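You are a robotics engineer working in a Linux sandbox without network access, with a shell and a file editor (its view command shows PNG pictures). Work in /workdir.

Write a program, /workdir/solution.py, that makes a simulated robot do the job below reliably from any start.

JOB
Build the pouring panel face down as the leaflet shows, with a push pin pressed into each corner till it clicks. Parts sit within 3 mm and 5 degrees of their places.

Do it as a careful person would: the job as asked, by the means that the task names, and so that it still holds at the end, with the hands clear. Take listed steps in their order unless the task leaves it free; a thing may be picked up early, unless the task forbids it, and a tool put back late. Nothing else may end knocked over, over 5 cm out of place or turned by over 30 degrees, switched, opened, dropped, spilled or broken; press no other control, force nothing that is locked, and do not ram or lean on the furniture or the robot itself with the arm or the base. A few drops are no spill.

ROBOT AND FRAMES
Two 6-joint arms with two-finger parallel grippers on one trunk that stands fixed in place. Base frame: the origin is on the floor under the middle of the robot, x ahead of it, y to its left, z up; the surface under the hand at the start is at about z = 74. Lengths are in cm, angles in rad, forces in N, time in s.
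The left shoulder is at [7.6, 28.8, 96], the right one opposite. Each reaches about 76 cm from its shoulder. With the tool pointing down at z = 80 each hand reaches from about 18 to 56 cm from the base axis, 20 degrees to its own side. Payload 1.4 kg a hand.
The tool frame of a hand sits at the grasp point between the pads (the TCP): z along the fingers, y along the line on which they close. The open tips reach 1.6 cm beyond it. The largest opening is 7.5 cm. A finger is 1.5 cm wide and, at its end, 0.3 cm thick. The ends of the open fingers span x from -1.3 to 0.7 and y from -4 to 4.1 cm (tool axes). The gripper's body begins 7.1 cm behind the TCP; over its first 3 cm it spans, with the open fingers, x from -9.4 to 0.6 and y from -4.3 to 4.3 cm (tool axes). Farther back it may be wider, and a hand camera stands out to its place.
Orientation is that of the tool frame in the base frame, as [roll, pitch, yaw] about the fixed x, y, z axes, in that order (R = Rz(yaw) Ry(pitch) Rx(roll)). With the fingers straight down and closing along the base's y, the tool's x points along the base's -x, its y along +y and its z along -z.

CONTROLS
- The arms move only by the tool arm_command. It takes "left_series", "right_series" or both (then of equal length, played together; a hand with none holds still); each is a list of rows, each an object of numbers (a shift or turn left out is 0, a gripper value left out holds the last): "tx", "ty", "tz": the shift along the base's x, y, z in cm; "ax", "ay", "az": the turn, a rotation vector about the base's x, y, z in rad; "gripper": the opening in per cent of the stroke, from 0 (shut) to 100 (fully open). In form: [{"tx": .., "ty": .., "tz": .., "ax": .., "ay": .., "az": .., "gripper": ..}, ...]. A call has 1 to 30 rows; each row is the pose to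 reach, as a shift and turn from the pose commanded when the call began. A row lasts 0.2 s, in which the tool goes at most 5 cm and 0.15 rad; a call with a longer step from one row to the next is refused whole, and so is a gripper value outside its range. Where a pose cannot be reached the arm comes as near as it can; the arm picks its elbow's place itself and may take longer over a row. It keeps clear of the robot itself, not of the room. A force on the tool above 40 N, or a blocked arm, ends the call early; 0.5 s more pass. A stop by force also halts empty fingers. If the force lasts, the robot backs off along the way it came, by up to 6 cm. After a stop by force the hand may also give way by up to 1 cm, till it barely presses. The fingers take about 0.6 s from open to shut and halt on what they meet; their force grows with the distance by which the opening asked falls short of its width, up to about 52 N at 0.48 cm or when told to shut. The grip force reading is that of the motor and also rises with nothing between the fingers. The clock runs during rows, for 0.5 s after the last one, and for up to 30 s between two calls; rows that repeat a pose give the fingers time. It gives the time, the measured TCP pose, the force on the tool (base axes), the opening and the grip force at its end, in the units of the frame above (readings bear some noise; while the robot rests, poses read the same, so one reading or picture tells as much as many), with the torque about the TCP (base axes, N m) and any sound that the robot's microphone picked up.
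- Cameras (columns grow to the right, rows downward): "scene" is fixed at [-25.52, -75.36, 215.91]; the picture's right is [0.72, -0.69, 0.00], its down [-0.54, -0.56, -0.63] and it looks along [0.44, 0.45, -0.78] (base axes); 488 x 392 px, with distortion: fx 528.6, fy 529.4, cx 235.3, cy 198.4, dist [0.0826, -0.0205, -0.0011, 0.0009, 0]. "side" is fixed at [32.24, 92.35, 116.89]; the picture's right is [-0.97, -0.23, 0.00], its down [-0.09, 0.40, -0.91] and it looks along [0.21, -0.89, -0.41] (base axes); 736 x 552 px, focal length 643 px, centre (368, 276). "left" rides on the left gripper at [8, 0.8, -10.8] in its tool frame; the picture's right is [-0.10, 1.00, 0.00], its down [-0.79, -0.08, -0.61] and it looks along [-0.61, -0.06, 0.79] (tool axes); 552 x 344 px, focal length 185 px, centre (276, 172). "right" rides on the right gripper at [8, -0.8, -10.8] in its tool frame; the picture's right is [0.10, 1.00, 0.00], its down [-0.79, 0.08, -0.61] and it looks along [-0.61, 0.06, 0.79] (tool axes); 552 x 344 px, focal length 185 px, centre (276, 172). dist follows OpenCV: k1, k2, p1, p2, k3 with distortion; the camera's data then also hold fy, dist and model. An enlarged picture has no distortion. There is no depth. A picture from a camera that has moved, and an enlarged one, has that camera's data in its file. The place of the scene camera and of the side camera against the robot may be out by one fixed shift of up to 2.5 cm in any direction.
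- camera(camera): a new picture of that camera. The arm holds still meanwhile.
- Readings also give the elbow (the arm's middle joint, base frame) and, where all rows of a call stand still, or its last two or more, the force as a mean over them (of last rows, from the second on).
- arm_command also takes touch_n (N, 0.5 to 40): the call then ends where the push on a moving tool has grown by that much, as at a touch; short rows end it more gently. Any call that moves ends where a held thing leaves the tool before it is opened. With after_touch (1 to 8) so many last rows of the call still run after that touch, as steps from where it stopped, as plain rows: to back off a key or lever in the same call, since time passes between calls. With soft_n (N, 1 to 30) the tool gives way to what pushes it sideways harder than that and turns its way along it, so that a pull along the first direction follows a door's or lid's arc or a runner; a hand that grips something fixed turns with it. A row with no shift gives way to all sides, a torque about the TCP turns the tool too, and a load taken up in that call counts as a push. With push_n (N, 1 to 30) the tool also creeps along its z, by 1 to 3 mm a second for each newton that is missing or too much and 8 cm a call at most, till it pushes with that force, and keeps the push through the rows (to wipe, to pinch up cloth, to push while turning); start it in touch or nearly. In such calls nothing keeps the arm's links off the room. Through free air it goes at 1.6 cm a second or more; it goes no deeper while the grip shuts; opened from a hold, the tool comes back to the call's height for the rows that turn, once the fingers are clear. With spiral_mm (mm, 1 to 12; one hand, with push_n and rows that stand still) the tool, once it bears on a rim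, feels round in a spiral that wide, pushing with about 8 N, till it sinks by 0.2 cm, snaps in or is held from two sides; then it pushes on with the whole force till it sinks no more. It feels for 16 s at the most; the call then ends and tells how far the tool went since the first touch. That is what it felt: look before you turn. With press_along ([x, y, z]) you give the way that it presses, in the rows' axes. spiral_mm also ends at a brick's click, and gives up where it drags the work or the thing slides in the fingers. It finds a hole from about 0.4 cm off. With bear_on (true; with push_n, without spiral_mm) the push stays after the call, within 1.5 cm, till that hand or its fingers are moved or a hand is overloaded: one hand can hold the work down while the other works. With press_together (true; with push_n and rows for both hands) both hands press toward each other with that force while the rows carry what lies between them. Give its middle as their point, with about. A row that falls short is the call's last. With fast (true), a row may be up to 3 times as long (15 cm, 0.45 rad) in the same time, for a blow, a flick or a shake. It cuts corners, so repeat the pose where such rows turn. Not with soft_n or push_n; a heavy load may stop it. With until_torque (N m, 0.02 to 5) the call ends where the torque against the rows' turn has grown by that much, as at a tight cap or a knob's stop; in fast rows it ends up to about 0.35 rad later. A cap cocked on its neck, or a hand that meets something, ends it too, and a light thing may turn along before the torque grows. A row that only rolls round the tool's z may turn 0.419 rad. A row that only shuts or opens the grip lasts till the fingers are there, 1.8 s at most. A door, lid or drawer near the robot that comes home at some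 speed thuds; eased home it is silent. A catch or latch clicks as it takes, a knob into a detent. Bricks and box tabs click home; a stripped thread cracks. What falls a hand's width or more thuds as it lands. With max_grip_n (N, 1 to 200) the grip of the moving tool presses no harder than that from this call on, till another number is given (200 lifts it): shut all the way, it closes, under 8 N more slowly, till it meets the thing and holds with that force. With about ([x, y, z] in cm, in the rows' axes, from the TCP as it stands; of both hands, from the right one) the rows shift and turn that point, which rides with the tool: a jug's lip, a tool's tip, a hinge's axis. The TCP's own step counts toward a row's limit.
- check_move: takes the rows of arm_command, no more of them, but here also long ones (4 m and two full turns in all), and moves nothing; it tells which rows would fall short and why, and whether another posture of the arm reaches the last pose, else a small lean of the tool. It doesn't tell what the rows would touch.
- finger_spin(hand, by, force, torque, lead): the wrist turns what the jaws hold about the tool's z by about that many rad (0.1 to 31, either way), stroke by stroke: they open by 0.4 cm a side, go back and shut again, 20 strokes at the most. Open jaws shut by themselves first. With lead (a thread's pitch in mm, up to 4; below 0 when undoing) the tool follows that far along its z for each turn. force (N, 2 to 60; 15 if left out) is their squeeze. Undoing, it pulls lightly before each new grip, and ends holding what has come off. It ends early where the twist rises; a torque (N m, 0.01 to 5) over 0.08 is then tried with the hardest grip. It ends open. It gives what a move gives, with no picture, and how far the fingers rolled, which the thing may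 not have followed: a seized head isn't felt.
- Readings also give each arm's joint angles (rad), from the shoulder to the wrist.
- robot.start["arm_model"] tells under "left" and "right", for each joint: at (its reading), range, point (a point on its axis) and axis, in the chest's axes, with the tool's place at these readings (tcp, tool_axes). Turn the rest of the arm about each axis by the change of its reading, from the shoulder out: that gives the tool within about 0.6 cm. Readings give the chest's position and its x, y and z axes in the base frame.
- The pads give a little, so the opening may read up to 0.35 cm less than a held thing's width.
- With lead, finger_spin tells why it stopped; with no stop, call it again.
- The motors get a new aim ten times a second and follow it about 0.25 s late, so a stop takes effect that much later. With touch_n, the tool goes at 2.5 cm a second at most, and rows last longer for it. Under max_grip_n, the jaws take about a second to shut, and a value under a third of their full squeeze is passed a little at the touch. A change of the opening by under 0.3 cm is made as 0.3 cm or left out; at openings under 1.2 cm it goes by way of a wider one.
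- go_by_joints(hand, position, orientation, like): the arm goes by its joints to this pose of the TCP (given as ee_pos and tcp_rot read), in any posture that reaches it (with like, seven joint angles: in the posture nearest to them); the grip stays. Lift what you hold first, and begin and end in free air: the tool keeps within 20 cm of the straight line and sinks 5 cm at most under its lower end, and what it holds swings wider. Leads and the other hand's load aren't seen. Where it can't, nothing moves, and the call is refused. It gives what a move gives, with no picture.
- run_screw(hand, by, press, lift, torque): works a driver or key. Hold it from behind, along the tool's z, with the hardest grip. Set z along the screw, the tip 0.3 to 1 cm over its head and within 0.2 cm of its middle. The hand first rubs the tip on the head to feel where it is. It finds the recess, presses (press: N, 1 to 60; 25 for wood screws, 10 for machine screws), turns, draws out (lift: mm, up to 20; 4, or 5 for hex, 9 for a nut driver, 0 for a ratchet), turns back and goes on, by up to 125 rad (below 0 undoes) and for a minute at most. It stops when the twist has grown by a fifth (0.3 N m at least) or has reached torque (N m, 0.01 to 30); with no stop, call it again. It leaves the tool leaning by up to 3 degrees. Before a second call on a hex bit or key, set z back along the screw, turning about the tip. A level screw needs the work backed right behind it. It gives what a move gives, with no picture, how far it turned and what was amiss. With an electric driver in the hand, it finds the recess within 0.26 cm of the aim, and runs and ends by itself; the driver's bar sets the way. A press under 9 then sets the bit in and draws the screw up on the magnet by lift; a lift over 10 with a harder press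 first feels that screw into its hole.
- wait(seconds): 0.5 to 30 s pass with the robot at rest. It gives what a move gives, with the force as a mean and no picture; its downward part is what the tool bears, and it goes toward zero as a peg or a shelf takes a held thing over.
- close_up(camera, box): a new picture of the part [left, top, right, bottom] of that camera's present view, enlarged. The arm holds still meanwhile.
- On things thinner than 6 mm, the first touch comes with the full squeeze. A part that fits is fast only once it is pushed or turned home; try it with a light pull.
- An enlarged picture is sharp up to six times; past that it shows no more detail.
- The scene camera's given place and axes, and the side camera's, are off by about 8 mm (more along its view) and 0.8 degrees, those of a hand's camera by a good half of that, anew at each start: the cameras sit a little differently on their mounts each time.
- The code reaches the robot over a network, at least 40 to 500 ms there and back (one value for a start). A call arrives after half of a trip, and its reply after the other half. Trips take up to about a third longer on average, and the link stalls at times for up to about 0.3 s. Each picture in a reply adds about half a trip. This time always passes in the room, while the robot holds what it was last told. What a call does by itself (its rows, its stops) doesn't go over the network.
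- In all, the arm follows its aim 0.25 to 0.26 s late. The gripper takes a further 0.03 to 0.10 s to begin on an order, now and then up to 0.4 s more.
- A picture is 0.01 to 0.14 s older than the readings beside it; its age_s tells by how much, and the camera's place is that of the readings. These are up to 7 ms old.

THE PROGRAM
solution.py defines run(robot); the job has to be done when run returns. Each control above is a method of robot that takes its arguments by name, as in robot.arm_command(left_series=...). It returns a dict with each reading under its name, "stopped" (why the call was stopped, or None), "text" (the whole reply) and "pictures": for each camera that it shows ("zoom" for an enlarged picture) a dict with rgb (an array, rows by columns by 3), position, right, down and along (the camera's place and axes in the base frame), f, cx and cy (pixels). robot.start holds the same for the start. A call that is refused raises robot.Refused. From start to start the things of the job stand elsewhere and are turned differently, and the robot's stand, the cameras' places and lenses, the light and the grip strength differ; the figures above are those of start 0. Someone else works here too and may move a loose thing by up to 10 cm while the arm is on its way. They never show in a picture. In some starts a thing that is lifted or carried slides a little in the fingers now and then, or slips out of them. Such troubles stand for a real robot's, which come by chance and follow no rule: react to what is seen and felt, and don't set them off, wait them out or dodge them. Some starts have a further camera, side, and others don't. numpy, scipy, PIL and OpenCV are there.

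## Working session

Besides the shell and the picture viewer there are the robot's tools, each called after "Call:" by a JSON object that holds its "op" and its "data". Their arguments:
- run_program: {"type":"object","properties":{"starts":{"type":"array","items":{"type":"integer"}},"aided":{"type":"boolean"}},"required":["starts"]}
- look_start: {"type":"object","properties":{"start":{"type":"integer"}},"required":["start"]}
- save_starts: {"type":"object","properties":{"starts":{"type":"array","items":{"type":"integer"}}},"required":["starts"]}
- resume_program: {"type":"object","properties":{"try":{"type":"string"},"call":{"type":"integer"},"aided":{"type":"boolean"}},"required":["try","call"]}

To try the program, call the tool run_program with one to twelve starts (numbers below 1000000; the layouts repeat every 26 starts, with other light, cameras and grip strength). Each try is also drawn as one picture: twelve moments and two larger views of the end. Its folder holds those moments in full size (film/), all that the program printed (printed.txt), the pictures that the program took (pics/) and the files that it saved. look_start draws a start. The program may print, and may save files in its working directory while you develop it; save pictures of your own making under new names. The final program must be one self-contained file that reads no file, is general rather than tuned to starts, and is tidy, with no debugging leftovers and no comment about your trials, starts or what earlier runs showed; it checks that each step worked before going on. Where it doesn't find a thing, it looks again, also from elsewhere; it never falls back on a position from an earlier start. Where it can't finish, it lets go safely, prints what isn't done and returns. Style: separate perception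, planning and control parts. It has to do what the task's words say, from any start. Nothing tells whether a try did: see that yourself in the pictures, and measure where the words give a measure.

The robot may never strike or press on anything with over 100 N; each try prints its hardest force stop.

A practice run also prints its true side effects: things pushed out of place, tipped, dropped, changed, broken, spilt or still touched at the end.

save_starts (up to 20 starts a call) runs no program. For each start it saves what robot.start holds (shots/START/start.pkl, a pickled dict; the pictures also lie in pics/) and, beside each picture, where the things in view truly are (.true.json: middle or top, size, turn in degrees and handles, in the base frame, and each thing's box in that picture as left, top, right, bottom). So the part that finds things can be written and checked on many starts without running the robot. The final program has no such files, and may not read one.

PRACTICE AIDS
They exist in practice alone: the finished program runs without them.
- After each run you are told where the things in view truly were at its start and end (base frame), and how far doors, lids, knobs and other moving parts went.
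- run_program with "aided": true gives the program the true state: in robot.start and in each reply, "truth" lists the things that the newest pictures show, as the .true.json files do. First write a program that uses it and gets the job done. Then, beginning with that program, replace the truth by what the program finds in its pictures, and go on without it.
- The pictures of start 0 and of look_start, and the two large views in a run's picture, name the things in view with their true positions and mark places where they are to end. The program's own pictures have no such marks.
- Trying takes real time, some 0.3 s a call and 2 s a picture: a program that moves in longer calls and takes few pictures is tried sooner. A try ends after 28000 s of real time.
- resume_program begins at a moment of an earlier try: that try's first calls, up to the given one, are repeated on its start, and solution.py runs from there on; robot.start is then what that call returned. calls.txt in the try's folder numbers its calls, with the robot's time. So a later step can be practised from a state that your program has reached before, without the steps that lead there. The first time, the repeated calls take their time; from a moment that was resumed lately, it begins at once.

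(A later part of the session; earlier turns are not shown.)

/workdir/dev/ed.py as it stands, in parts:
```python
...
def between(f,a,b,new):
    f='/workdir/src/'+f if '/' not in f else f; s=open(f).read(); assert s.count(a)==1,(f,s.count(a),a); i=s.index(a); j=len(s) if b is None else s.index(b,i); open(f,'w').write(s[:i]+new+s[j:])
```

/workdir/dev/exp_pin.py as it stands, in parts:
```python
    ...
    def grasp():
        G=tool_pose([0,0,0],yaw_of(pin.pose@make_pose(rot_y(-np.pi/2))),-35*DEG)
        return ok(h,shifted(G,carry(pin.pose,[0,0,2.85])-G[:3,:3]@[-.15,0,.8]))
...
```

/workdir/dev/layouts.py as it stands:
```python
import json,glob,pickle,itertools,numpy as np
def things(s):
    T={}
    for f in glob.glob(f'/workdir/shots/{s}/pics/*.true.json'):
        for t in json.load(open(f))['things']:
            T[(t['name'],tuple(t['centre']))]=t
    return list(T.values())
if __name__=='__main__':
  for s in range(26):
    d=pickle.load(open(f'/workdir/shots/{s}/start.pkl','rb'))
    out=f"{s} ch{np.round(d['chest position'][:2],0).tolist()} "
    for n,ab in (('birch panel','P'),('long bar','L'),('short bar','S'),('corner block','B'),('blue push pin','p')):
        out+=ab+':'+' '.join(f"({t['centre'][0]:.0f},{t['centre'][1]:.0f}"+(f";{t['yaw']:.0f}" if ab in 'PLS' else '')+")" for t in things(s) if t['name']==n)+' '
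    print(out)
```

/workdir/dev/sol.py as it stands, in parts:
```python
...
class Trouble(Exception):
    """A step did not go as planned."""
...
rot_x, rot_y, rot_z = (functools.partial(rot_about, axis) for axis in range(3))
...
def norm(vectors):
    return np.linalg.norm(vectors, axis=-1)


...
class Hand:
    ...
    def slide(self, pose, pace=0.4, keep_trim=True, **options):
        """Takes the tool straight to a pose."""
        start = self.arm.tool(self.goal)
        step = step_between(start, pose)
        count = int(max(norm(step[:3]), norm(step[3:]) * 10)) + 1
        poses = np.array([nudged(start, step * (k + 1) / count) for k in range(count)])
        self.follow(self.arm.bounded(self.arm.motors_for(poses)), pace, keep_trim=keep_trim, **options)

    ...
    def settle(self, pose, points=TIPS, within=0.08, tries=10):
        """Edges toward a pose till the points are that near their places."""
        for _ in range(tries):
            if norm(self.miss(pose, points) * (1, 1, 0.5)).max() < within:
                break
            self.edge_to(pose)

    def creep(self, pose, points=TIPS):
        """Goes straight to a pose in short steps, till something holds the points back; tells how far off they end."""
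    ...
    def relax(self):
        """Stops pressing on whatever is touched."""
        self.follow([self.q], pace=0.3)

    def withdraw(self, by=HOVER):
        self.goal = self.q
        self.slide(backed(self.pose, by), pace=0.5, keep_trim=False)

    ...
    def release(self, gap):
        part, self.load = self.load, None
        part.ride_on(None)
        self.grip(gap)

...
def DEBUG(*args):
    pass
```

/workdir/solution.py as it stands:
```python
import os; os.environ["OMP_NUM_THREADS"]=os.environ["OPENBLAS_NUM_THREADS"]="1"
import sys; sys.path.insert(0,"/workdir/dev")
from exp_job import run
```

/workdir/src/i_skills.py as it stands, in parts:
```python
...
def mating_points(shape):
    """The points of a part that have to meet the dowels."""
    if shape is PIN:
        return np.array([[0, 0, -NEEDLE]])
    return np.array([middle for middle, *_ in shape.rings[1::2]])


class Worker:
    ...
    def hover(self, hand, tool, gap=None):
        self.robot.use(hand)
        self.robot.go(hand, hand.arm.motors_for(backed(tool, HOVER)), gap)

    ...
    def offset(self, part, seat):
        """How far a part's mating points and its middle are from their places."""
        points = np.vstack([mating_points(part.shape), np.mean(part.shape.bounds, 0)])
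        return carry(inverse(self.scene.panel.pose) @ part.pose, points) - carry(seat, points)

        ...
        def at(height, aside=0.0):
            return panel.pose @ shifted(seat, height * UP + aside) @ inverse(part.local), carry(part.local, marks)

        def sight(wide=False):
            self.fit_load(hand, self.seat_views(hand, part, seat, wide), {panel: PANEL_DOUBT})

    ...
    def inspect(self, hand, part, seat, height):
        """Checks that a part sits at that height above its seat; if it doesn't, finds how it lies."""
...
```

```bash
cd /workdir && cat src/g_control.py src/h_survey.py
```

```text
# ================================================================== control

class Hand:
    """Moves one arm and its fingers, and takes pictures with its camera."""

    ROW_KEYS = ('tx', 'ty', 'tz', 'ax', 'ay', 'az')
    TIPS = np.array([(0.1, -1, FINGER_TIP), (0.1, 1, FINGER_TIP)])

    def __init__(self, robot, name):
        self.robot, self.name = robot, name
        self.arm = Arm(name, robot.start)
        self.q = self.aim = self.goal = self.arm.solve(read_pose(robot.start, name))
        self.play = 0.0
        self.gain = 1.0
        self.load = self.gripped = None     # the part in the fingers, and its pose there when it last moved
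        self.heard = ''
        self.note(robot.start)
        picture = robot.start['pictures'][name]
        self.lens = dict(picture, rgb=np.zeros_like(picture['rgb']))

    def listen(self, reply):
        self.heard += str(reply.get('heard') or '')
        return reply

    def note(self, reply):
        q = self.arm.solve(read_pose(reply, self.name))
        self.play = float(np.clip(self.play + (q[0] - self.q[0]) / self.arm.errors[PLAY], -1, 1))
        self.q, self.reply = q, self.listen(reply)
        self.gap = reply[self.name + '_finger_gap']
        self.pose = self.arm.tool(q, self.play)

    def send(self, aims, gap=None, **options):
        """Plays one row for each set of joint angles."""
        for begin in range(0, len(aims), 30):
            chunk = np.array(aims[begin:begin + 30])
            steps = step_between(self.arm.frames(self.aim)[-1], self.arm.frames(chunk)[-1])
            rows = [dict(zip(self.ROW_KEYS, map(float, step))) for step in steps]
            if gap is not None:
                rows[0]['gripper'] = float(np.clip(100 * gap / FULL_GAP, 0, 100))
            self.note(self.robot.arm_command(**{self.name + '_series': rows}, **options))
            self.aim = chunk[-1]
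            if self.reply['stopped']:
                self.aim = self.goal = self.q
                raise Trouble(f'the {self.name} arm was stopped: {self.reply["stopped"]}')

    def follow(self, path, pace=1.0, rest=2, keep_trim=False, **options):
        """Runs along joint angles, easing in and out. The trim is what the aim needs beyond the goal."""
        trim = (self.aim - self.goal) * keep_trim
        corners = np.vstack([self.aim, np.array(path) + trim])
        fine = np.vstack([np.linspace(a, b, 12, endpoint=False) for a, b in zip(corners, corners[1:])] + [corners[-1]])
        poses = self.arm.frames(fine)[-1]
        steps = step_between(poses[:-1], poses[1:])
        effort = np.max([norm(steps[:, :3]) / 4, norm(steps[:, 3:]) / 0.12, np.abs(np.diff(fine, axis=0)).max(1) / 0.12], 0)
        done = np.r_[0, np.cumsum(effort / pace + 1e-9)]
        count = int(done[-1]) + 1 + 2 * (done[-1] > 1.5)
        speed = np.minimum(np.minimum(np.arange(count), np.arange(count)[::-1]) + 1, 3)
        times = np.r_[np.cumsum(speed) / speed.sum(), np.ones(rest)] * done[-1]
        self.goal = np.array(path[-1])
        self.send(np.array([np.interp(times, done, joint) for joint in fine.T]).T, **options)

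    def travel(self, path, **options):
        """Follows a path through free air, and makes sure that it has got there."""
        for _ in range(3):
            self.follow(path, **options)
            if np.abs(self.q - self.goal).max() < 0.035:
                return
            self.aim, path = self.q, path[-1:]
        raise Trouble(f'the {self.name} arm does not get where it should')

    def slide(self, pose, pace=0.4, keep_trim=True, **options):
        """Takes the tool straight to a pose."""
        start = self.arm.tool(self.goal)
        step = step_between(start, pose)
        count = int(max(norm(step[:3]), norm(step[3:]) * 10)) + 1
        poses = np.array([nudged(start, step * (k + 1) / count) for k in range(count)])
        self.follow(self.arm.bounded(self.arm.motors_for(poses)), pace, keep_trim=keep_trim, **options)

    def miss(self, pose, points):
        """Where points of the tool frame are, less where they would be at pose."""
        return carry(self.pose, points) - carry(pose, points)

    def edge_to(self, pose):
        """A short move that also makes up for some of what the joints' friction has held back."""
        error = self.goal - self.q
        error[0] += self.play * self.arm.errors[PLAY]
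        old, self.goal = self.goal, self.arm.motors_for(pose)
        self.send([self.aim + self.goal - old + np.clip(0.6 * error, -0.015, 0.015)] * 2)

    def settle(self, pose, points=TIPS, within=0.08, tries=10):
        """Edges toward a pose till the points are that near their places."""
        for _ in range(tries):
            if norm(self.miss(pose, points) * (1, 1, 0.5)).max() < within:
                break
            self.edge_to(pose)

    def creep(self, pose, points=TIPS):
        """Goes straight to a pose in short steps, till something holds the points back; tells how far off they end."""
        start = self.arm.tool(self.goal)
        way = step_between(start, pose)
        count = int(norm(way[:3]) / 0.33) + 1
        for k in range(count):
            goal = nudged(start, way * (k + 1) / count)
            self.edge_to(goal)
            if (self.miss(goal, points) @ unit(way[:3])).min() < -0.55:
                break
        return -(self.miss(pose, points) @ unit(way[:3])).min()

    def relax(self):
        """Stops pressing on whatever is touched."""
        self.follow([self.q], pace=0.3)

    def withdraw(self, by=HOVER):
        self.goal = self.q
        self.slide(backed(self.pose, by), pace=0.5, keep_trim=False)

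    def grip(self, gap):
        self.send([self.aim] * 4, gap=gap)

    def hold(self, part):
        self.load = part
        part.ride_on(self)
        self.gripped = part.local

    def release(self, gap):
        part, self.load = self.load, None
        part.ride_on(None)
        self.grip(gap)

    def camera(self):
        mount = self.arm.mount()
        return Camera(self.pose @ mount, [(hand_shape(round(self.gap + 0.1, 1), self.arm.side), inverse(mount))])

    def in_view(self, camera):
        return camera.bodies() + [self.load] * (self.load is not None)

    def look(self, points=None, camera=None, margin=1.0):
        """A picture; with points, enlarged to the part of the view that holds them and a margin."""
        camera = camera or self.camera()
        if points is None:
            return View(self.listen(self.robot.camera(camera=self.name))['pictures'][self.name], camera, self.gain)
        whole = View(self.lens, camera)
        pixels, depth = whole.project(np.atleast_2d(points))
        pixels = np.clip(pixels, 0, whole.size)
        low, high = pixels.min(0), pixels.max(0)
        share = np.clip(((high - low + 2 * margin * whole.focal / max(depth.min(), 8)) / whole.size).max(), 1 / 6, 1)
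        corner = np.clip((low + high - share * whole.size) / 2, 0, (1 - share) * whole.size)
        box = [int(v) for v in (*corner, *(corner + share * whole.size))]
        return View(self.listen(self.robot.close_up(camera=self.name, box=box))['pictures']['zoom'], camera, self.gain)


class Robot:
    """Both hands at one scene; while one works, the other waits at the side."""

    def __init__(self, robot, scene):
        self.scene = scene
        self.hands = [Hand(robot, name) for name in ('right', 'left')]
        self.lookouts = {hand: Lookouts(hand) for hand in self.hands}
        self.out = list(self.hands)

    def park(self, keep=None):
        for hand in [hand for hand in self.out if hand is not keep]:
            side = hand.arm.side
            self.go(hand, hand.arm.solve(tool_pose((24, -52 * side, 100), -0.9 * side)))
            self.out.remove(hand)

    def use(self, hand):
        self.park(keep=hand)
        self.out = [hand]

    def go(self, hand, q, gap=None):
        path = route(self.scene, hand, q, gap)
        if path is None:
            raise Trouble(f'the {hand.name} hand has no clear way')
        hand.travel(path, gap=gap)

    def visit(self, hand, merit):
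        """Takes the hand to its best lookout."""
        self.use(hand)
        index, path = self.lookouts[hand].best(self.scene, merit)
        hand.travel(path)
        return index


class Survey:
    """Finds the panel, calibrates both arms on it, and finds the other things."""

    SIGHTINGS = 10
    LOOKS = 24

    def __init__(self, robot):
        self.robot, self.scene = robot, robot.scene

    def overview(self, hand, middle):
        """A high view of the table around a place, which also gives the camera's colour cast."""
        lookouts = self.robot.lookouts[hand]
        x, y = grid(np.linspace(-15, 15, 7), np.linspace(-24, 24, 7))
        high = hand.arm.tool(lookouts.q)[:, 2, 3] > 94
        self.robot.visit(hand, high * lookouts.sight(np.c_[x + middle[0], y + middle[1], 0 * x + PANEL_Z]).sum(1))
        view = hand.look()
        colour = Chart(view, TABLE_Z).table_colour()
        hand.gain = view.gain = np.float32(view.gain * TABLE_GREY / colour)
        return view

    def find_panel(self, hand):
        for middle in ((45, 8), (38, -6), (45, 22), (55, 0)):
            chart = Chart(self.overview(hand, middle), PANEL_Z)
            for _, x, y, yaw in chart.peaks(PANEL, [])[:2]:
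                panel = Body(PANEL, flat_pose(x, y, PANEL_Z, yaw))
                if self.sight(hand, Calibration(hand.arm, panel, anchored=False), [panel]):
                    return panel
        raise Trouble('the panel is not to be seen')

    def sight(self, hand, calibration, things):
        """Measures where the camera is against the panel, and learns from it."""
        panel, doubt = calibration.panel, calibration.doubt(hand.q) + spread(0.15, 0.005)
        slack = float(np.clip(2 * np.sqrt(np.trace(doubt[:3, :3]) + 400 * np.trace(doubt[3:, 3:])), 0.8, 5))
        view = hand.look(panel.corners(), margin=slack)
        fit = align([view], things, {view.camera: doubt}, slack, [panel])
        share, count = fit.support()
        DEBUG('sight', view, [panel], things, share, count, slack)
        if share > 0.4 and count > 60:
            calibration.add(hand.q, hand.play, view.camera.pose, fit.doubt(view.camera))
        return share > 0.4 and count > 60

    def calibrate(self, hand, anchored):
        panel = self.scene.panel
        calibration = Calibration(hand.arm, panel, anchored)
        lookouts = self.robot.lookouts[hand]
        marks = carry(panel.pose, np.c_[np.vstack([DOWELS, (DOWELS + np.roll(DOWELS, 1, 0)) / 2]), np.ones(8)])
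        fresh = (lookouts.sight(marks) > 0.15).sum(1) >= 7
        for _ in range(2 * self.SIGHTINGS):
            self.sight(hand, calibration, self.scene.things)
            if len(calibration.sightings) == self.SIGHTINGS:
                return
            news = np.linalg.slogdet(np.eye(6) + calibration.doubt(lookouts.q) @ np.linalg.inv(spread(0.1, 0.004)))[1]
            fresh &= np.abs(lookouts.q - hand.q).max(1) > 0.25
            self.robot.visit(hand, news * fresh)
        raise Trouble(f'the {hand.name} camera does not make out the panel')

    def find_leaflet(self):
        x, y = grid((22, 30), np.linspace(-28, 28, 9))
        foot = self.scene.panel.pose[:3, 3] + np.c_[x, y, 0 * x]
        merits = {hand: self.robot.lookouts[hand].sight(foot).sum(1) for hand in self.robot.hands}
        for hand in np.repeat(self.robot.hands[::-1], 3):
            self.robot.visit(hand, merits[hand])
            leaflet = find_leaflet(hand.look(), self.scene)
            if leaflet:
                return leaflet
            merits[hand] *= np.abs(self.robot.lookouts[hand].q - hand.q).max(1) > 0.5
        return None

    def search(self, counts, near=None):
        """Looks around, first near a place if one is given, till the scene holds so many things of each shape."""
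        scene, robot = self.scene, self.robot
        x, y = grid(np.arange(20, 84, 4.0), np.arange(-56, 57, 4.0) + scene.panel.pose[1, 3])
        cells = np.c_[x, y, np.full(len(x), TABLE_Z + 1)]

        def around(place, reach):
            return np.exp(-0.5 * (norm(cells[:, :2] - place[:2]) / reach) ** 2)

        need = around(scene.panel.middle + (3, 0, 0), 45) * (scene.level(cells) < TABLE_Z + 4) * (x > scene.panel.middle[0] - 23)
        need *= 1 if near is None else 0.02 + around(near, 8)
        sights = {hand: robot.lookouts[hand].sight(cells) for hand in robot.hands}
        for turn in range(self.LOOKS):
            if all(len(scene.parts(shape)) >= count for shape, count in counts.items() if shape in PARTS or turn < 10):
                return True
            merits = {hand: sights[hand] @ need * (1 if hand in robot.out else 0.6) for hand in robot.hands}
            hand = max(merits, key=lambda hand: merits[hand].max())
            index = robot.visit(hand, merits[hand])
            total = need.sum()
            need *= 1 - 0.9 * sights[hand][index]
            sights[hand][np.abs(robot.lookouts[hand].q - hand.q).max(1) < 0.25] = 0
            for suspect in scan(hand, scene, [*PARTS, RACK]):
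                need += 0.03 * total * around(suspect.middle, 2.5)
            DEBUG('log', f'look {turn} {hand.name} {hand.pose[:3, 3].round()} ' + ' '.join(str(len(scene.parts(s))) for s in [*PARTS, RACK]))
        return False

    def begin(self):
        """Till things are found, the hands keep above them all, and before the place where the leaflet may be."""
        scene, (first, second) = self.scene, self.robot.hands
        ceiling = Body(block_of('unknown things', 10, 100, -80, 90, 70, TABLE_Z + 5.5))
        scene.guards.append(ceiling)
        panel = scene.panel = self.find_panel(first)
        wall = Body(block_of('unknown leaflet', 16, 60, -30, 30, -2, 30), make_pose(at=panel.pose[:3, 3]))
        scene.guards.append(wall)
        mat = Body(MAT_SHAPE, raised(panel.pose, TABLE_Z - PANEL_Z))
        scene.things += [panel, mat]
        mat.ride_on(panel)
        self.calibrate(first, anchored=False)
        self.overview(second, panel.middle)
        self.calibrate(second, anchored=True)
        mat.ride_on(None)
        leaflet = self.find_leaflet()
        if leaflet:
            scene.things.append(leaflet)
            scene.guards.remove(wall)
        self.search(PARTS | {RACK: 1})
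        scene.guards.remove(ceiling)
        scene.extent = np.vstack([thing.corners()[:, :2] for thing in scene.things])
```

```bash
cd /workdir && cat src/i_skills.py src/j_job.py; cat dev/exp_job.py; cat dev/lg.sh; cat dev/ed.py
```

```text
# Heights above its seat: at which a part meets its dowel, below which it is on it, and at which it comes to rest.
Heights = collections.namedtuple('Heights', 'entry on rest')
HEIGHTS = {LONG_BAR: Heights(DOWEL_HEIGHT, 1.2, 0.0), SHORT_BAR: Heights(DOWEL_HEIGHT - BAR_HEIGHT / 2, 0.8, 0.0),
           BLOCK: Heights(BLOCK_PLATE, 0.38, 0.0), PIN: Heights(NEEDLE, 1.06, 0.85)}
PANEL_DOUBT = spread(0.3, 0.012, 0.15, 0.004)


def mating_points(shape):
    """The points of a part that have to meet the dowels."""
    if shape is PIN:
        return np.array([[0, 0, -NEEDLE]])
    return np.array([middle for middle, *_ in shape.rings[1::2]])


class Worker:
    """The things that a hand can do with a part; each raises Trouble where it doesn't come off."""

    def __init__(self, robot, planner):
        self.robot, self.scene, self.planner = robot, robot.scene, planner

    def hover(self, hand, tool, gap=None):
        self.robot.use(hand)
        self.robot.go(hand, hand.arm.motors_for(backed(tool, HOVER)), gap)

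    def lose(self, part):
        self.scene.things.remove(part)
        self.scene.last_seen[part.shape] = part.middle
        raise Trouble(f'a {part.shape.name} is not where it was')

    def confirm(self, hand, part, turns=(0,)):
        """Measures a lying part anew, trying it also turned by these angles."""
        middle = make_pose(at=part.middle)
        groups = [[Body(part.shape, middle @ make_pose(rot_z((turn + more) * DEG)) @ inverse(middle) @ part.pose)
                   for more in ((-16, -8, 0, 8, 16) if part.shape is PIN and len(turns) > 1 else (0,))] for turn in turns]
        view = hand.look(part.corners(), margin=1.5)
        body, score = best_match(view, self.scene.without(part), groups, 1.2)
        DEBUG('log', f'  confirm {score:.2f} moved {step_between(part.pose, body.pose).round(2)}')
        if score < LIKELY - 0.1:
            self.lose(part)
        part.pose = body.pose

    def fit_load(self, hand, views, free):
        """Fits the held part as it was gripped, and as if it had slid in the pads' plane; keeps what fits better."""
        part, pads = hand.load, hand.pose @ make_pose(at=UP)
        fitted = [part] + self.scene.assembly() * bool(free)
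        before, results = {thing: thing.pose for thing in free}, []
        firm = ((0.15, 0.15, 0.15), (0.05, 0.06, 0.05)) if part.shape is PIN else ((0.15, 0.15, 0.1), (0.006, 0.001, 0.015))
        for (shifts, turns), slack, bonus in ((firm, 0.8, 0.1), (((0.6, 0.15, 0.6), (0.04, 0.25, 0.04)), 2.0, 0.0)):
            part.local = hand.gripped
            for thing, pose in before.items():
                thing.pose = pose
            fit = align(views, self.scene.things, free | {part: spread_in(pads, shifts, turns, part.pose)}, slack, fitted)
            results.append((fit.support(part)[0] + bonus, not bonus, fit, {thing: thing.pose for thing in fit.things}))
        _, slid, fit, poses = max(results, key=lambda result: result[0])
        for thing, pose in poses.items():
            thing.pose = pose
        DEBUG('view', views[0], fitted, self.scene.things, f'load {fit.support(part)[0]:.2f} {fit.support()[0]:.2f}')
        DEBUG('log', f'  load {results[0][0] - 0.1:.2f}/{results[1][0]:.2f} all {fit.support()[0]:.2f} gap {hand.gap} slip {step_between(hand.gripped, part.local).round(2)} ' + ''.join(f'panel {step_between(p, t.pose)[:3].round(2)}' for t, p in before.items()))
        if fit.support(part)[0] < 0.35:
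            part.local = hand.gripped
            raise Trouble(f'the {part.shape.name} is not to be seen in the fingers')
        if slid:
            hand.gripped = part.local

    def check_load(self, hand):
        self.fit_load(hand, [hand.look(hand.load.corners(), margin=2.0)], {})

    def pick(self, move):
        hand, part = move.hand, move.part
        grasp = inverse(part.pose) @ move.take
        self.hover(hand, move.take, move.grasp.opening)
        self.confirm(hand, part, {PIN: (0, 180), BLOCK: (0, 90, 180, 270)}.get(part.shape, (0,)))
        change = step_between(move.take, part.pose @ grasp)
        if norm(change[:3]) > 1.0 or norm(change[3:]) > 0.15:
            return
        hand.slide(backed(part.pose @ grasp, 2.6))
        self.confirm(hand, part)
        take = part.pose @ grasp
        hand.slide(backed(take, 2.2))
        hand.settle(backed(take, 2.2), within=0.25)
        if hand.creep(take) > 0.6:
            raise Trouble(f'the fingers do not get down to the {part.shape.name}')
        hand.settle(take, within=0.15, tries=3)
        hand.grip(0)
        DEBUG('log', f'  grip {hand.gap} miss {hand.miss(take, hand.TIPS)[0].round(2)}')
        if not -0.7 < hand.gap - WIDTHS[part.shape] < 0.5:
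            hand.grip(move.grasp.opening)
            raise Trouble(f'the fingers have not got the {part.shape.name}')
        hand.hold(part)
        hand.withdraw()
        self.check_load(hand)

    def lay_down(self, move):
        hand, part = move.hand, move.part
        self.hover(hand, move.put @ inverse(part.local))
        self.check_load(hand)
        tool = move.put @ inverse(part.local)
        hand.slide(backed(tool, 1.0))
        hand.creep(tool)
        hand.relax()
        hand.release(move.grasp.opening)
        hand.withdraw()
        part.pose = move.put

    def seat_views(self, hand, part, seat, wide):
        """A close picture of a part and its nearer dowel and, if wide, one of the whole panel."""
        panel, marks = self.scene.panel, mating_points(part.shape)
        mark = marks[norm(carry(part.pose, marks) - hand.camera().pose[:3, 3]).argmin()]
        small = part.shape in (PIN, BLOCK)
        near = carry(part.pose, mark), carry(panel.pose @ seat, mark), part.corners() if small else hand.pose[:3, 3]
        view = hand.look(np.vstack(near), margin=2.0)
        return [view, hand.look(panel.corners(), view.camera)] if wide or not small else [view]

    def offset(self, part, seat):
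        """How far a part's mating points and its middle are from their places."""
        points = np.vstack([mating_points(part.shape), np.mean(part.shape.bounds, 0)])
        return carry(inverse(self.scene.panel.pose) @ part.pose, points) - carry(seat, points)

    def mount(self, move):
        """Lines a part up over its dowels by eye and lowers it; a block is first let down inside its corner."""
        hand, part, seat, panel = move.hand, move.part, move.seat, self.scene.panel
        entry, on, rest = HEIGHTS[part.shape]
        inward = -np.sign(seat[:3, 3]) * (1, 1, 0) * (part.shape is BLOCK)
        above = BLOCK_HEIGHT if part.shape is BLOCK else entry + 0.7

        def at(height, aside=0.0):
            return panel.pose @ shifted(seat, height * UP + aside) @ inverse(part.local), carry(part.local, marks)

        def sight(wide=False):
            self.fit_load(hand, self.seat_views(hand, part, seat, wide), {panel: PANEL_DOUBT})

        marks = mating_points(part.shape)
        self.hover(hand, at(0)[0])
        sight(wide=True)
        for attempt in range(5):
            aside = 0.1 * rot_z(2.4 * attempt)[0] * (attempt > 1)
            hand.slide(at(above, 0.3 * inward)[0])
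            hand.settle(*at(above, 0.3 * inward), within=0.2, tries=3)
            sight()
            hand.creep(*at(entry + 0.25, aside + 0.3 * inward))
            hand.settle(*at(entry + 0.25, aside - 0.03 * inward))
            DEBUG('log', f'  entry {self.offset(part, seat)[:-1].round(2).tolist()}')
            if hand.creep(*at(rest - 0.25, aside)) + rest - 0.25 < on:
                DEBUG('log', f'  in {self.offset(part, seat)[:-1].round(2).tolist()}')
                sight()
                off = self.offset(part, seat)[:-1]
                DEBUG('log', f'  seen {off.round(2).tolist()}')
                if off[:, 2].max() < on and norm(off[:, :2]).max() < 0.25:
                    break
            DEBUG('log', f'  blocked {self.offset(part, seat)[:-1].round(2).tolist()}')
            hand.relax()
        else:
            raise Trouble(f'the {part.shape.name} does not go on its dowel')
        hand.relax()
        hand.release(move.grasp.opening)
        hand.withdraw()
        self.inspect(hand, part, seat, rest)

    def inspect(self, hand, part, seat, height):
        """Checks that a part sits at that height above its seat; if it doesn't, finds how it lies."""
        panel, things = self.scene.panel, self.scene.things
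        part.ride_on(panel)
        part.local = raised(seat, height)
        views = self.seat_views(hand, part, seat, wide=False)
        doubt = spread(0.1, 0.01, 0.02, 0.06) if part.shape is PIN else lying(0.1, 0.01)
        fit = align(views, things, {panel: PANEL_DOUBT, part: doubt}, 0.8, self.scene.assembly())
        off = self.offset(part, seat)[:-1] - height * UP
        DEBUG('view', views[0], self.scene.assembly(), things, f'inspect {fit.support(part)[0]:.2f} {fit.support()[0]:.2f}')
        DEBUG('log', f'  inspect {fit.support(part)[0]:.2f} all {fit.support()[0]:.2f} off {off.round(2).tolist()}')
        if fit.support(part)[0] * {PIN: 1.4}.get(part.shape, 1) > 0.6 and norm(off).max() < 0.22:
            part.local = raised(seat, height)
            return
        part.ride_on(None)
        if align(views, things, {part: spread(0.5, 0.1)}, 1.5).support()[0] < 0.5:
            self.lose(part)
        raise Trouble(f'a {part.shape.name} does not sit right')

    def press(self, pin):
        """Takes a standing pin by its head from above and pushes it down till it clicks."""
        panel, seat = self.scene.panel, raised(pin.local, -HEIGHTS[PIN].rest)
        hand, tool = self.planner.press_pose(pin, self.robot.out[-1])
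        if hand is None:
            raise Trouble('no hand can press a pin')
        grasp = inverse(pin.pose) @ tool
        self.hover(hand, tool, 4.0)
        self.inspect(hand, pin, seat, HEIGHTS[PIN].rest)
        tool = pin.pose @ grasp
        hand.slide(raised(tool, 2.8))
        hand.settle(raised(tool, 2.8), within=0.2)
        if hand.creep(tool) > 0.6:
            raise Trouble('the fingers do not get down to the pin')
        hand.settle(tool, within=0.12)
        hand.grip(0)
        DEBUG('log', f'  grip {hand.gap}')
        q = hand.arm.motors_for(panel.pose @ seat @ grasp)
        hand.heard = ''
        for force in np.arange(0, PRESS_FORCE + 5, 4):
            hand.follow([q + hand.arm.lag_for(q, -force * UP, PRESS_POINT)], pace=0.3, rest=3)
            DEBUG('log', f'  press {force} {hand.miss(panel.pose @ seat @ grasp, PRESS_POINT).round(2)} {hand.heard}')
            if 'snap' in hand.heard:
                break
        hand.follow([q], pace=0.4)
        hand.grip(4.0)
        hand.withdraw()
        self.inspect(hand, pin, seat, 0.0 if 'snap' in hand.heard else HEIGHTS[PIN].rest)


# ====================================================================== job

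class Job:
    """Works through the leaflet; each step is chosen by how things then stand."""

    STEPS = 40     # for each kind of part

    def __init__(self, robot):
        self.scene = Scene()
        self.robot = Robot(robot, self.scene)
        self.survey = Survey(self.robot)
        self.planner = Planner(self.scene, self.robot.hands)
        self.worker = Worker(self.robot, self.planner)

    def standing_pins(self):
        return [pin for pin in self.scene.parts(PIN) if pin.base is self.scene.panel and pin.local[2, 3] > DOWEL_HEIGHT + 0.1]

    def left_to_do(self, shape):
        return len(free_seats(self.scene, shape)) + len(self.standing_pins()) * (shape is PIN)

    def step(self, shape):
        scene, worker = self.scene, self.worker
        panel = scene.panel
        panel.pose = flat_pose(*panel.pose[:2, 3], PANEL_Z, yaw_of(panel.pose))
        held = [hand.load for hand in self.robot.hands if hand.load]
        if self.standing_pins() and not held:
            DEBUG('log', 'press')
            return worker.press(self.standing_pins()[0])
        if len(scene.parts(shape)) < PARTS[shape] and not held:
            self.survey.search({shape: PARTS[shape]}, scene.last_seen.get(shape))
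        move = self.planner.next_move(held or scene.loose(shape), free_seats(scene, shape))
        if move is None:
            raise Trouble(f'there is no way for a {shape.name}')
        DEBUG('log', f'{"pick" if not held else "lay" if move.seat is None else "mount"} {shape.name} {move.hand.name} cost {move.cost:.1f} from {move.part.middle.round()} to {move.put[:3, 3].round()} relay {move.seat is None} q {move.hand.arm.motors_for(move.put @ move.grasp.pose).round(2)}')
        if not held:
            self.planner.failures[move.hand, move.grasp] += 0.5
            worker.pick(move)
            self.planner.failures[move.hand, move.grasp] -= 0.5
        elif move.seat is None:
            worker.lay_down(move)
        else:
            worker.mount(move)

    def recover(self):
        """Notes a part that has left the fingers, and takes the hands clear."""
        for hand in self.robot.out:
            part = hand.load
            if part and hand.gap < WIDTHS[part.shape] - 1:
                hand.release(FULL_GAP)
                self.scene.things.remove(part)
                self.scene.last_seen[part.shape] = part.middle
            if self.scene.clearance(carry(hand.pose, outline(hand)), hand.load) < 1.0:
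                hand.withdraw()

    def build(self):
        for shape in PARTS:
            for _ in range(self.STEPS):
                if not self.left_to_do(shape):
                    break
                DEBUG('step', self)
                try:
                    self.step(shape)
                except Trouble as trouble:
                    DEBUG('log', f'TROUBLE {trouble}')
                    self.recover()
            else:
                return


def run(robot):
    job = Job(robot)
    job.survey.begin()
    job.build()
    job.robot.park()
"""the job with logs, pictures and checkpoints"""
from xp import *
import traceback,zlib,io,os
SHAPES={s.name:s for s in (PANEL,MAT_SHAPE,LONG_BAR,SHORT_BAR,BLOCK,PIN,RACK,LEAFLET,STAND)}
GR=[g for s in PARTS for g in GRASPS[s]]
class Proxy:
    def __init__(s,r): s.r=r; s.start=r.start; s.n=0; s.Refused=r.Refused; s.clock=0
    def __getattr__(s,k):
        def f(**a):
            s.n+=1; out=getattr(s.r,k)(**a); s.clock=out.get('clock',s.clock)
            pickle.dump((s.n,k,{**out,'pictures':{n:{**p,'rgb':None} for n,p in out.get('pictures',{}).items()}}),open('replies.pkl','ab'))
            if out.get('heard') or out.get('stopped'): log(f"   ! {out.get('heard')} | {out.get('stopped')}")
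            return out
        return f
class P(pickle.Pickler):
    def persistent_id(s,o):
        if isinstance(o,Proxy): return 'robot'
        if isinstance(o,Shape) and SHAPES.get(o.name) is o: return o.name
        if isinstance(o,Grasp) and o in GR: return GR.index(o)
def load_state(path,robot=None):
    class U(pickle.Unpickler):
        def persistent_load(s,k): return robot if k=='robot' else SHAPES[k] if isinstance(k,str) else GR[min(k,len(GR)-1)]
    return U(io.BytesIO(zlib.decompress(open(path,'rb').read()))).load()
R=None; N=[0]; TR=[]
def log(t):
    open('log.txt','a').write(f'{R.n:4d} {t}\n'.replace('\n ',' '))
    if t.startswith('TROUBLE'): TR.append(f'{R.n}:{t[8:40]}')
def pic(view,fitted,things,label):
    os.makedirs('v',exist_ok=True); show(view,fitted,things,f'{R.n} {label}'); N[0]+=1; cv2.imwrite(f'v/{R.n:04d}_{N[0]:03d}.jpg',IMS.pop(),[1,92])
def dbg(tag,*a):
    if tag=='log': log(a[0])
    elif tag=='view': pic(*a)
    elif tag=='sight': pic(*a[:3],f'sight {a[3]:.2f}')
    elif tag=='match': pic(*a[:3],' '.join(f'{n[:2]}{s:.2f}' for n,s in a[3]))
    elif tag=='step':
        os.makedirs('st',exist_ok=True); b=io.BytesIO(); P(b).dump(a[0]); open(f'st/{R.n}.pkl','wb').write(zlib.compress(b.getvalue(),1))
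        if len(TR)>=MAXTR: raise KeyboardInterrupt
sol.DEBUG=dbg; MAXTR=int(open('/workdir/dev/maxtr.txt').read())
def run(robot):
    global R
    R=Proxy(robot); t0=time.time(); job=None
    try:
        if robot.start['clock']>0:
            path=open('/workdir/dev/resume.txt').read().strip(); job=load_state(path,R); R.n=int(os.path.basename(path)[:-4])
        else: pickle.dump(robot.start,open('start.pkl','wb')); job=Job(R); job.survey.begin()
        job.build(); job.robot.park()
    except KeyboardInterrupt: pass
    except Exception: log(traceback.format_exc()); print(traceback.format_exc()[-300:])
    print('LEFT',job and job.scene.panel and [job.left_to_do(s) for s in PARTS],'real',round(time.time()-t0),'troubles',TR)
#!/bin/bash
# lg.sh run from to : compact log
awk -v a=$2 -v b=$3 '$1>=a && $1<=b' /workdir/runs/$1/log.txt | sed -E 's/-?0\.( |\]|,)/0\1/g; s/-?0\.0(,|\])/0\1/g; s/ +/ /g; s/\[ /[/g; s/ \]/]/g; s/0\.([0-9])/.\1/g; s/,//g' | cut -c1-${4:-200}
def sub(f,a,b):
    f='/workdir/src/'+f if '/' not in f else f; s=open(f).read(); assert s.count(a)==1,(f,s.count(a),a); open(f,'w').write(s.replace(a,b))
def between(f,a,b,new):
    f='/workdir/src/'+f if '/' not in f else f; s=open(f).read(); assert s.count(a)==1,(f,s.count(a),a); i=s.index(a); j=len(s) if b is None else s.index(b,i); open(f,'w').write(s[:i]+new+s[j:])
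```

```bash
cd /workdir && python3 dev/layouts.py | cut -c1-260; dev/lg.sh 026_start7 600 760 170; cat dev/plansim.py; cat dev/build.py
```

```text
0 ch[0.0, 0.0] P:(47,7;-90) L:(48,26;-2) (31,22;-84) S:(47,-16;-10) (42,-23;173) B:(40,49) (48,36) (40,-34) (64,-7) p:(80,-24) (50,-37) (62,-37) (50,-29) 
1 ch[-0.0, 0.0] P:(47,2;-90) L:(48,22;-1) (52,28;4) S:(47,-17;0) (46,-41;173) B:(33,48) (43,38) (37,-29) (46,-23) p:(65,-10) (32,-20) (55,-27) (66,-35) 
2 ch[-0.0, -0.0] P:(47,7;-90) L:(51,27;4) (44,33;3) S:(44,-15;0) (48,-32;64) B:(62,41) (44,55) (34,-29) (66,-42) p:(71,-16) (64,-2) (72,-22) (58,-38) 
3 ch[0.0, -0.0] P:(47,17;-90) L:(47,38;0) (43,47;6) S:(48,-8;24) (30,3;98) B:(34,61) (31,31) (70,-4) (59,-30) p:(66,20) (68,-21) (51,-21) (40,-25) 
4 ch[-0.0, 0.0] P:(42,12;-90) L:(40,33;-1) (48,40;-168) S:(40,-9;-4) (41,-15;1) B:(56,50) (29,57) (42,-29) (53,-34) p:(38,-7) (54,-23) (57,-2) (70,-23) 
5 ch[0.0, 0.0] P:(42,17;-90) L:(57,44;-84) (34,60;76) S:(29,-17;-90) (34,-2;2) B:(44,62) (37,40) (36,-18) (45,-12) p:(51,-12) (61,19) (45,-28) (63,1) 
6 ch[0.0, 0.0] P:(37,17;-90) L:(32,60;78) (45,38;-23) S:(33,-30;147) (41,-10;61) B:(57,59) (22,38) (29,-6) (47,-28) p:(56,4) (56,16) (60,-14) (55,-22) 
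7 ch[0.0, -0.0] P:(37,12;-90) L:(41,32;-177) (38,43;-11) S:(33,-10;1) (34,-15;-1) B:(30,54) (40,55) (38,-31) (24,-21) p:(40,-4) (57,2) (52,12) (56,-18) 
8 ch[0.0, 0.0] P:(42,12;-90) L:(50,34;-2) (24,45;-86) S:(60,9;-95) (42,-17;-1) B:(41,43) (62,45) (50,-10) (29,-34) p:(25,-3) (63,-22) (45,-35) (26,-8) 
9 ch[-0.0, 0.0] P:(47,7;-90) L:(58,28;14) (33,40;-95) S:(45,-12;-1) (46,-22;5) B:(57,42) (44,40) (43,-31) (34,-41) p:(31,-13) (77,-21) (67,-2) (69,-26) 
10 ch[0.0, 0.0] P:(47,12;-90) L:(48,32;2) (47,37;2) S:(44,-6;8) (71,-19;122) B:(41,44) (53,44) (35,-23) (56,-37) p:(58,-10) (64,14) (51,-12) (62,5) 
11 ch[0.0, 0.0] P:(37,12;-90) L:(44,32;-2) (33,39;-11) S:(34,-9;170) (26,-24;-128) B:(30,51) (47,48) (65,-20) (44,-22) p:(54,12) (46,-36) (59,-10) (55,-28) 
12 ch[0.0, 0.0] P:(47,17;-90) L:(59,52;3) (46,44;-4) S:(42,-2;19) (56,-34;-150) B:(47,36) (46,66) (51,-12) (49,-22) p:(68,2) (66,-8) (32,-18) (78,-17) 
13 ch[0.0, -0.0] P:(47,17;-90) L:(49,36;177) (65,56;-78) S:(46,-3;5) (40,-10;0) B:(54,48) (42,50) (36,-24) (67,12) p:(46,-28) (65,24) (74,-7) (62,-28) 
14 ch[0.0, 0.0] P:(47,7;-90) L:(50,28;-1) (51,34;7) S:(45,-14;-2) (43,-19;-5) B:(34,44) (48,48) (41,-29) (77,-14) p:(73,-26) (54,-42) (52,-26) (65,-10) 
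15 ch[-0.0, -0.0] P:(42,7;-90) L:(49,30;-24) (37,41;2) S:(27,-13;99) (63,-33;70) B:(38,56) (60,16) (28,-29) (38,-16) p:(61,0) (41,-26) (50,-26) (58,-11) 
16 ch[-0.0, 0.0] P:(42,7;-90) L:(42,26;-179) (63,17;-92) S:(37,-13;-11) (40,-25;2) B:(44,35) (34,48) (52,-39) (40,-33) p:(53,-26) (66,-30) (56,-46) (55,-10) 
17 ch[0.0, -0.0] P:(52,2;-90) L:(46,22;168) (59,30;6) S:(44,-17;-3) (51,-28;-14) B:(43,48) (56,37) (75,-43) (55,-42) p:(67,-5) (36,-23) (43,-38) (79,-30) 
18 ch[-0.0, 0.0] P:(42,12;-90) L:(61,19;-97) (53,46;-130) S:(41,-9;-1) (40,-33;177) B:(38,40) (39,60) (37,-23) (47,-17) p:(26,-10) (61,2) (56,-33) (34,-16) 
19 ch[-0.0, 0.0] P:(52,17;-90) L:(59,36;10) (56,45;-4) S:(50,-5;-7) (37,-22;93) B:(66,55) (44,65) (44,-14) (73,3) p:(76,-10) (47,-22) (52,-30) (57,-16) 
20 ch[0.0, -0.0] P: L:(48,28;-9) (58,37;175) S:(47,-14;1) (51,-19;5) B:(54,52) (44,48) (39,-26) (77,-25) p:(56,-28) (67,13) (59,-42) (42,-38) 
21 ch[-0.0, 0.0] P:(47,7;-90) L:(42,28;-2) (53,45;91) S:(31,-8;89) (47,-16;154) B:(38,36) (62,34) (34,-29) (55,-38) p:(68,-20) (68,-28) (43,-33) (46,-26) 
22 ch[0.0, -0.0] P:(52,7;-90) L:(64,30;177) (43,44;-84) S:(46,-12;169) (48,-21;-1) B:(52,55) (56,46) (75,-25) (46,-29) p:(53,-39) (36,-27) (68,-10) (41,-39) 
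23 ch[0.0, 0.0] P:(47,2;-90) L:(43,21;1) (41,50;28) S:(31,-14;91) (50,-32;18) B:(44,33) (65,37) (59,-49) (71,-35) p:(34,-32) (34,-42) (65,-1) (66,-21) 
24 ch[-0.0, 0.0] P:(42,2;-90) L:(52,26;-164) (24,15;-94) S:(42,-19;2) (42,-25;180) B:(33,45) (27,33) (30,-43) (39,-47) p:(28,-20) (62,0) (39,-36) (72,-27) 
25 ch[-0.0, 0.0] P:(47,12;-90) L:(30,28;98) (48,39;163) S:(31,-4;75) (36,-31;-83) B:(69,45) (64,28) (45,-10) (52,-20) p:(65,13) (64,-27) (57,-39) (67,4) 
 603 in [[.08 0 .3]]
 604 load .91/.91 all .86 gap 5.49 slip [-.01 .02 .04 0 0 0] panel [.07 -.01 -.19]
 604 seen [[-.09 -.07 .47]]
 604 blocked [[-.09 -.07 .47]]
 608 load .93/.93 all .86 gap 5.49 slip [-.02 .03 .09 -.01 0 0] panel [.02 .05 .14]
 613 entry [[-.09 .02 .72]]
 617 in [[.07 -.02 .03]]
 618 load .84/.94 all .88 gap 5.49 slip [0 .04 .06 -.01 .02 0] panel [.03 -.04 -.15]
 618 seen [[.03 .02 .25]]
 622 inspect .64 all .68 off [[.16 .06 -.13]]
 622 pick corner block right cost 1.9 from [24. -22. 75.] to [30 1. 75.] relay False q [.79 .84 1.43 .91 1.43 .91]
 625 confirm 1.15 moved [.13 .02 .04 .01 0 0]
 627 confirm 1.16 moved [.02 -.07 -.04 0 0 0]
 636 grip 5.49 miss [.01 -.01 -.01]
 638 load .93/.94 all .93 gap 5.49 slip [0 -.06 .02 0 0 0] 
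 638 mount corner block right cost 1.8 from [24. -22. 80] to [30 1. 75.] relay False q [.79 .84 1.43 .91 1.43 .91]
 641 load .93/.93 all .74 gap 5.49 slip [-.01 -.06 .03 0 0 0] panel [-.28 0 .03]
 644 load .92/.93 all .88 gap 5.49 slip [-.01 -.06 .03 0 0 0] panel [.07 .04 -.02]
 658 entry [[-.1 -.19 .7]]
 662 blocked [[.13 .16 .5]]
 667 load .93/.95 all .88 gap 5.49 slip [-.01 -.06 .04 0 0 0] panel [.02 -.06 .1]
 675 entry [[-.01 -.1 .71]]
 679 in [[.02 .09 .2]]
 680 load .94/.95 all .87 gap 5.49 slip [-.01 -.06 .03 0 0 0] panel [.05 -.01 -.15]
 680 seen [[-.11 .16 .38]]
 680 blocked [[-.11 .16 .38]]
 685 load .92/.95 all .86 gap 5.49 slip [-.01 -.06 .03 0 0 0] panel [.06 -.03 .15]
 695 entry [[-.02 .02 .69]]
 699 in [[.06 .12 .24]]
 700 load .93/.96 all .84 gap 5.49 slip [-.01 -.06 .03 0 0 0] panel [-.06 .06 -.17]
 700 seen [[-.02 .17 .44]]
 700 blocked [[-.02 .17 .44]]
 705 load .93/.95 all .87 gap 5.49 slip [-.01 -.06 .03 0 0 0] panel [-.06 -.04 .21]
 714 entry [[-.01 -.1 .7]]
 717 blocked [[.26 .08 .65]]
 721 load .92/.95 all .86 gap 5.49 slip [-.01 -.06 .04 0 0 0] panel [-.01 -.02 .01]
 734 entry [[-.16 -.04 .62]]
 737 blocked [[-.15 -.07 .61]]
 738 TROUBLE the corner block does not go on its dowel
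"""planner dry run on the true layouts"""
from xp import *
import layouts
class F: start=pickle.load(open('/workdir/shots/0/start.pkl','rb'))
def scene_of(s,rng):
    sc=Scene(); T=layouts.things(s); P=[t for t in T if t['name']=='birch panel']; px,py=P[0]['centre'][:2] if P else (52,7)
    sc.panel=Body(PANEL,flat_pose(px,py,PANEL_Z)); sc.things+=[sc.panel,Body(MAT_SHAPE,flat_pose(px,py,74)),Body(LEAFLET,flat_pose(px+25.5,py+3,74)),Body(RACK,flat_pose(px+14.5,py-31,74,np.pi/2))]
    for t in T:
        x,y,_=t['centre']; a=t['yaw']*DEG; S={'long bar':LONG_BAR,'short bar':SHORT_BAR,'corner block':BLOCK,'blue push pin':PIN}.get(t['name'])
        if S: sc.things.append(Body(S,level_pose(S,x,y,74,rng.uniform(0,7) if S is PIN else a+np.pi*(S is BLOCK))))
    rack=sc.things[3]
    if min(rack.clearance(carry(b.pose,b.shape.skin),1) for b in sc.things[4:])<0: sc.things.remove(rack)
    sc.extent=np.vstack([b.corners()[:,:2] for b in sc.things]); return sc
if __name__=='__main__':
  for s in map(int,sys.argv[1:]):
    sc=scene_of(s,np.random.default_rng(s)); H=[Hand(F,n) for n in('right','left')]; P=Planner(sc,H); out=''; t0=time.time()
    for shape in PARTS:
        out+=' | '
        for it in range(14):
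            seats=free_seats(sc,shape)
            if not seats: break
            m=P.next_move(sc.loose(shape),seats)
            if m is None:
                if shape is LONG_BAR and sc.panel.pose[0,3]>50 and len(seats)==1: sc.panel.pose=shifted(sc.panel.pose,[-3.5,0,0]); out+='PULL '; continue
                p=max(sc.loose(shape),key=lambda p:p.middle[0]); a=min(H,key=lambda h:norm(p.middle-h.arm.root)); d=(a.arm.root-p.middle)*[1,1,0]; out+=f'DRAG{norm(d):.0f} '; p.pose=shifted(p.pose,6*unit(d)); continue
            m.part.pose=m.put; out+=f"{m.hand.name[0]}{m.cost:.1f}{'r' if m.seat is None else ''}{'B' if m.grasp.cost==1 else ''} "
            if m.seat is not None:
                m.part.ride_on(sc.panel)
                if shape is PIN and P.press_pose(m.part,m.hand)[0] is None: out+='NOPRESS '
    print(s,out,round(time.time()-t0),'s',flush=True)
import glob,sys,re
src=''.join(open(f).read() for f in sorted(glob.glob('/workdir/src/*.py')))
open('/workdir/dev/sol.py','w').write(src+'\n\ndef DEBUG(*args):\n    pass\n')
if len(sys.argv)>1:
    if sys.argv[1]=='final': open('/workdir/solution.py','w').write(re.sub(r'(?m)^ *DEBUG\(.*\n','',src))
    else: open('/workdir/solution.py','w').write(f'import os; os.environ["OMP_NUM_THREADS"]=os.environ["OPENBLAS_NUM_THREADS"]="1"\nimport sys; sys.path.insert(0,"/workdir/dev")\nfrom {sys.argv[1]} import run\n')
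```

```bash
cd /workdir && cat dev/vv.py; python3 dev/vv.py 026_start7 600 740 4
```

```text
"""montage of logged views: vv.py run from to [cols]"""
import sys,glob,cv2,os
sys.path.insert(0,'/workdir/dev'); from mont import mont
r,a,b=sys.argv[1],int(sys.argv[2]),int(sys.argv[3]); cols=int(sys.argv[4]) if len(sys.argv)>4 else 3
fs=[f for f in sorted(glob.glob(f'/workdir/runs/{r}/v/*.jpg')) if a<=int(os.path.basename(f)[:4])<=b]
mont([cv2.imread(f) for f in fs[:24]],cols,'/workdir/tmp/p.png',min(552,1400//cols)); print(len(fs))
15
```

View /workdir/tmp/p.png

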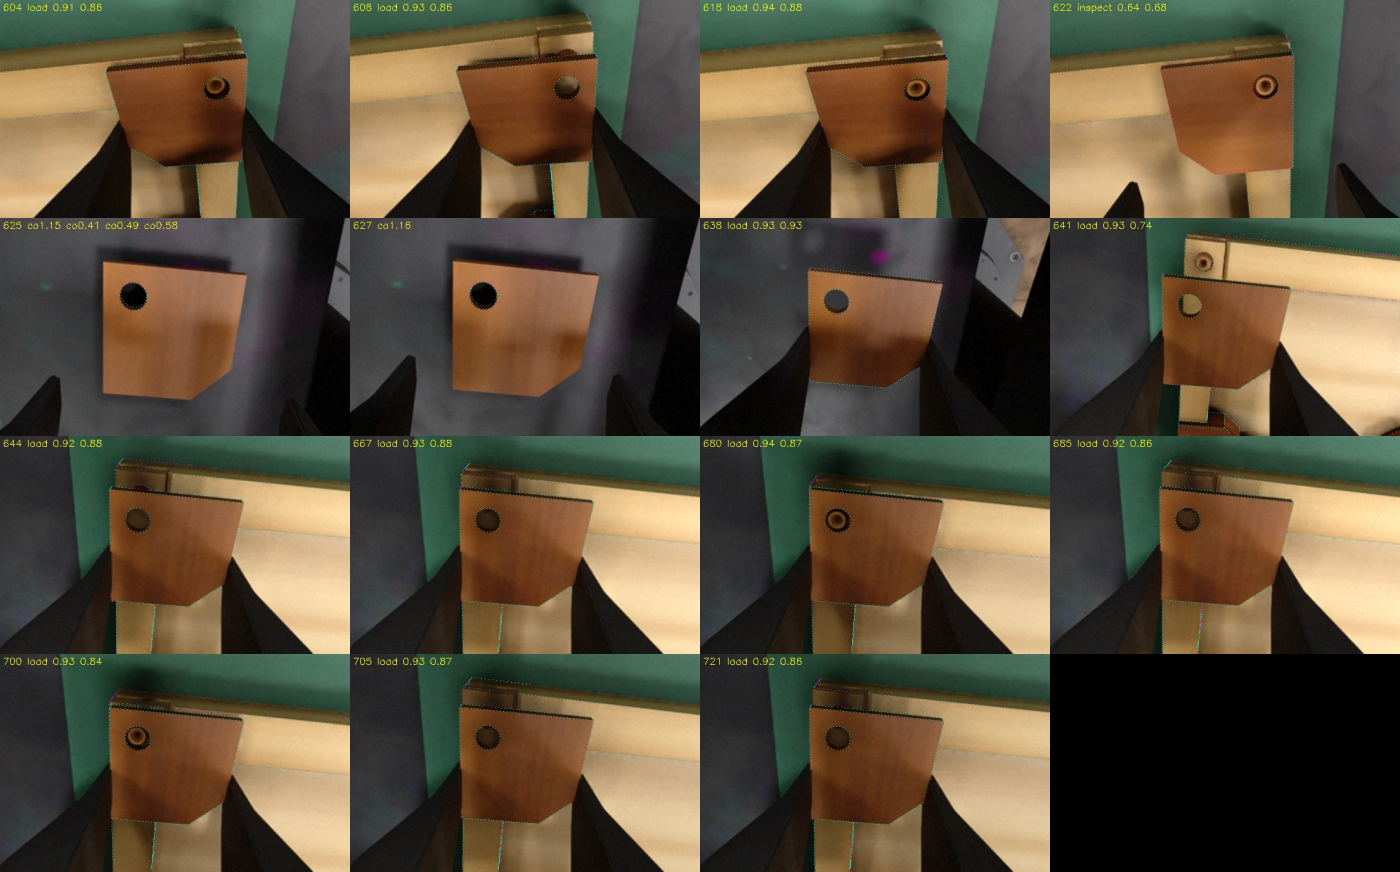

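```bash
cd /workdir && cp -r src tmp/src_v2 && cat > tmp/e.py <<'EOF'
import sys; sys.path.insert(0,'/workdir/dev'); from ed import *
between('i_skills.py','''        marks = mating_points(part.shape)
        self.hover(hand, at(0)[0])''','''        hand.relax()
        hand.release(move.grasp.opening)
        hand.withdraw()
        self.inspect(''','''        def goes_on(aside):
            for _ in range(3):
                hand.creep(*at(rest - 0.25, aside))
                DEBUG('log', f'  down {self.offset(part, seat)[:-1].round(2).tolist()}')
                if self.offset(part, seat)[:-1, 2].max() > entry - 0.05:
                    return False
                sight()
                off = self.offset(part, seat)[:-1]
                DEBUG('log', f'  seen {off.round(2).tolist()}')
                if norm(off[:, :2]).max() > 0.25 or off[:, 2].max() < on:
                    return norm(off[:, :2]).max() <= 0.25
            return False

        marks = mating_points(part.shape)
        self.hover(hand, at(0)[0])
        sight(wide=True)
        for attempt in range(5):
            aside = 0.1 * rot_z(2.4 * attempt)[0] * (attempt > 1)
            hand.slide(at(above, 0.3 * inward)[0])
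            hand.settle(*at(above, 0.3 * inward), within=0.2, tries=3)
            sight()
            hand.creep(*at(entry + 0.25, aside + 0.3 * inward))
            hand.settle(*at(entry + 0.25, aside - 0.03 * inward))
            DEBUG('log', f'  entry {self.offset(part, seat)[:-1].round(2).tolist()}')
            if goes_on(aside):
                break
            hand.relax()
        else:
            raise Trouble(f'the {part.shape.name} does not go on its dowel')
''')
EOF
python3 tmp/e.py && python3 dev/build.py exp_job && echo /workdir/runs/026_start4/st/551.pkl > dev/resume.txt; ls runs/026_start18/st runs/026_start4/st | tr '\n' ' '; grep -n "pin" runs/026_start18/log.txt | head -3
```

```text
runs/026_start18/st: 118.pkl 136.pkl 194.pkl 210.pkl 242.pkl 260.pkl 312.pkl 328.pkl 338.pkl 357.pkl 390.pkl 406.pkl 434.pkl 450.pkl 479.pkl 495.pkl 523.pkl 539.pkl 628.pkl 645.pkl 675.pkl 691.pkl 714.pkl  runs/026_start4/st: 127.pkl 143.pkl 192.pkl 210.pkl 233.pkl 250.pkl 272.pkl 290.pkl 338.pkl 355.pkl 403.pkl 419.pkl 510.pkl 528.pkl 551.pkl 568.pkl 646.pkl 717.pkl 73.pkl 771.pkl 90.pkl 
```

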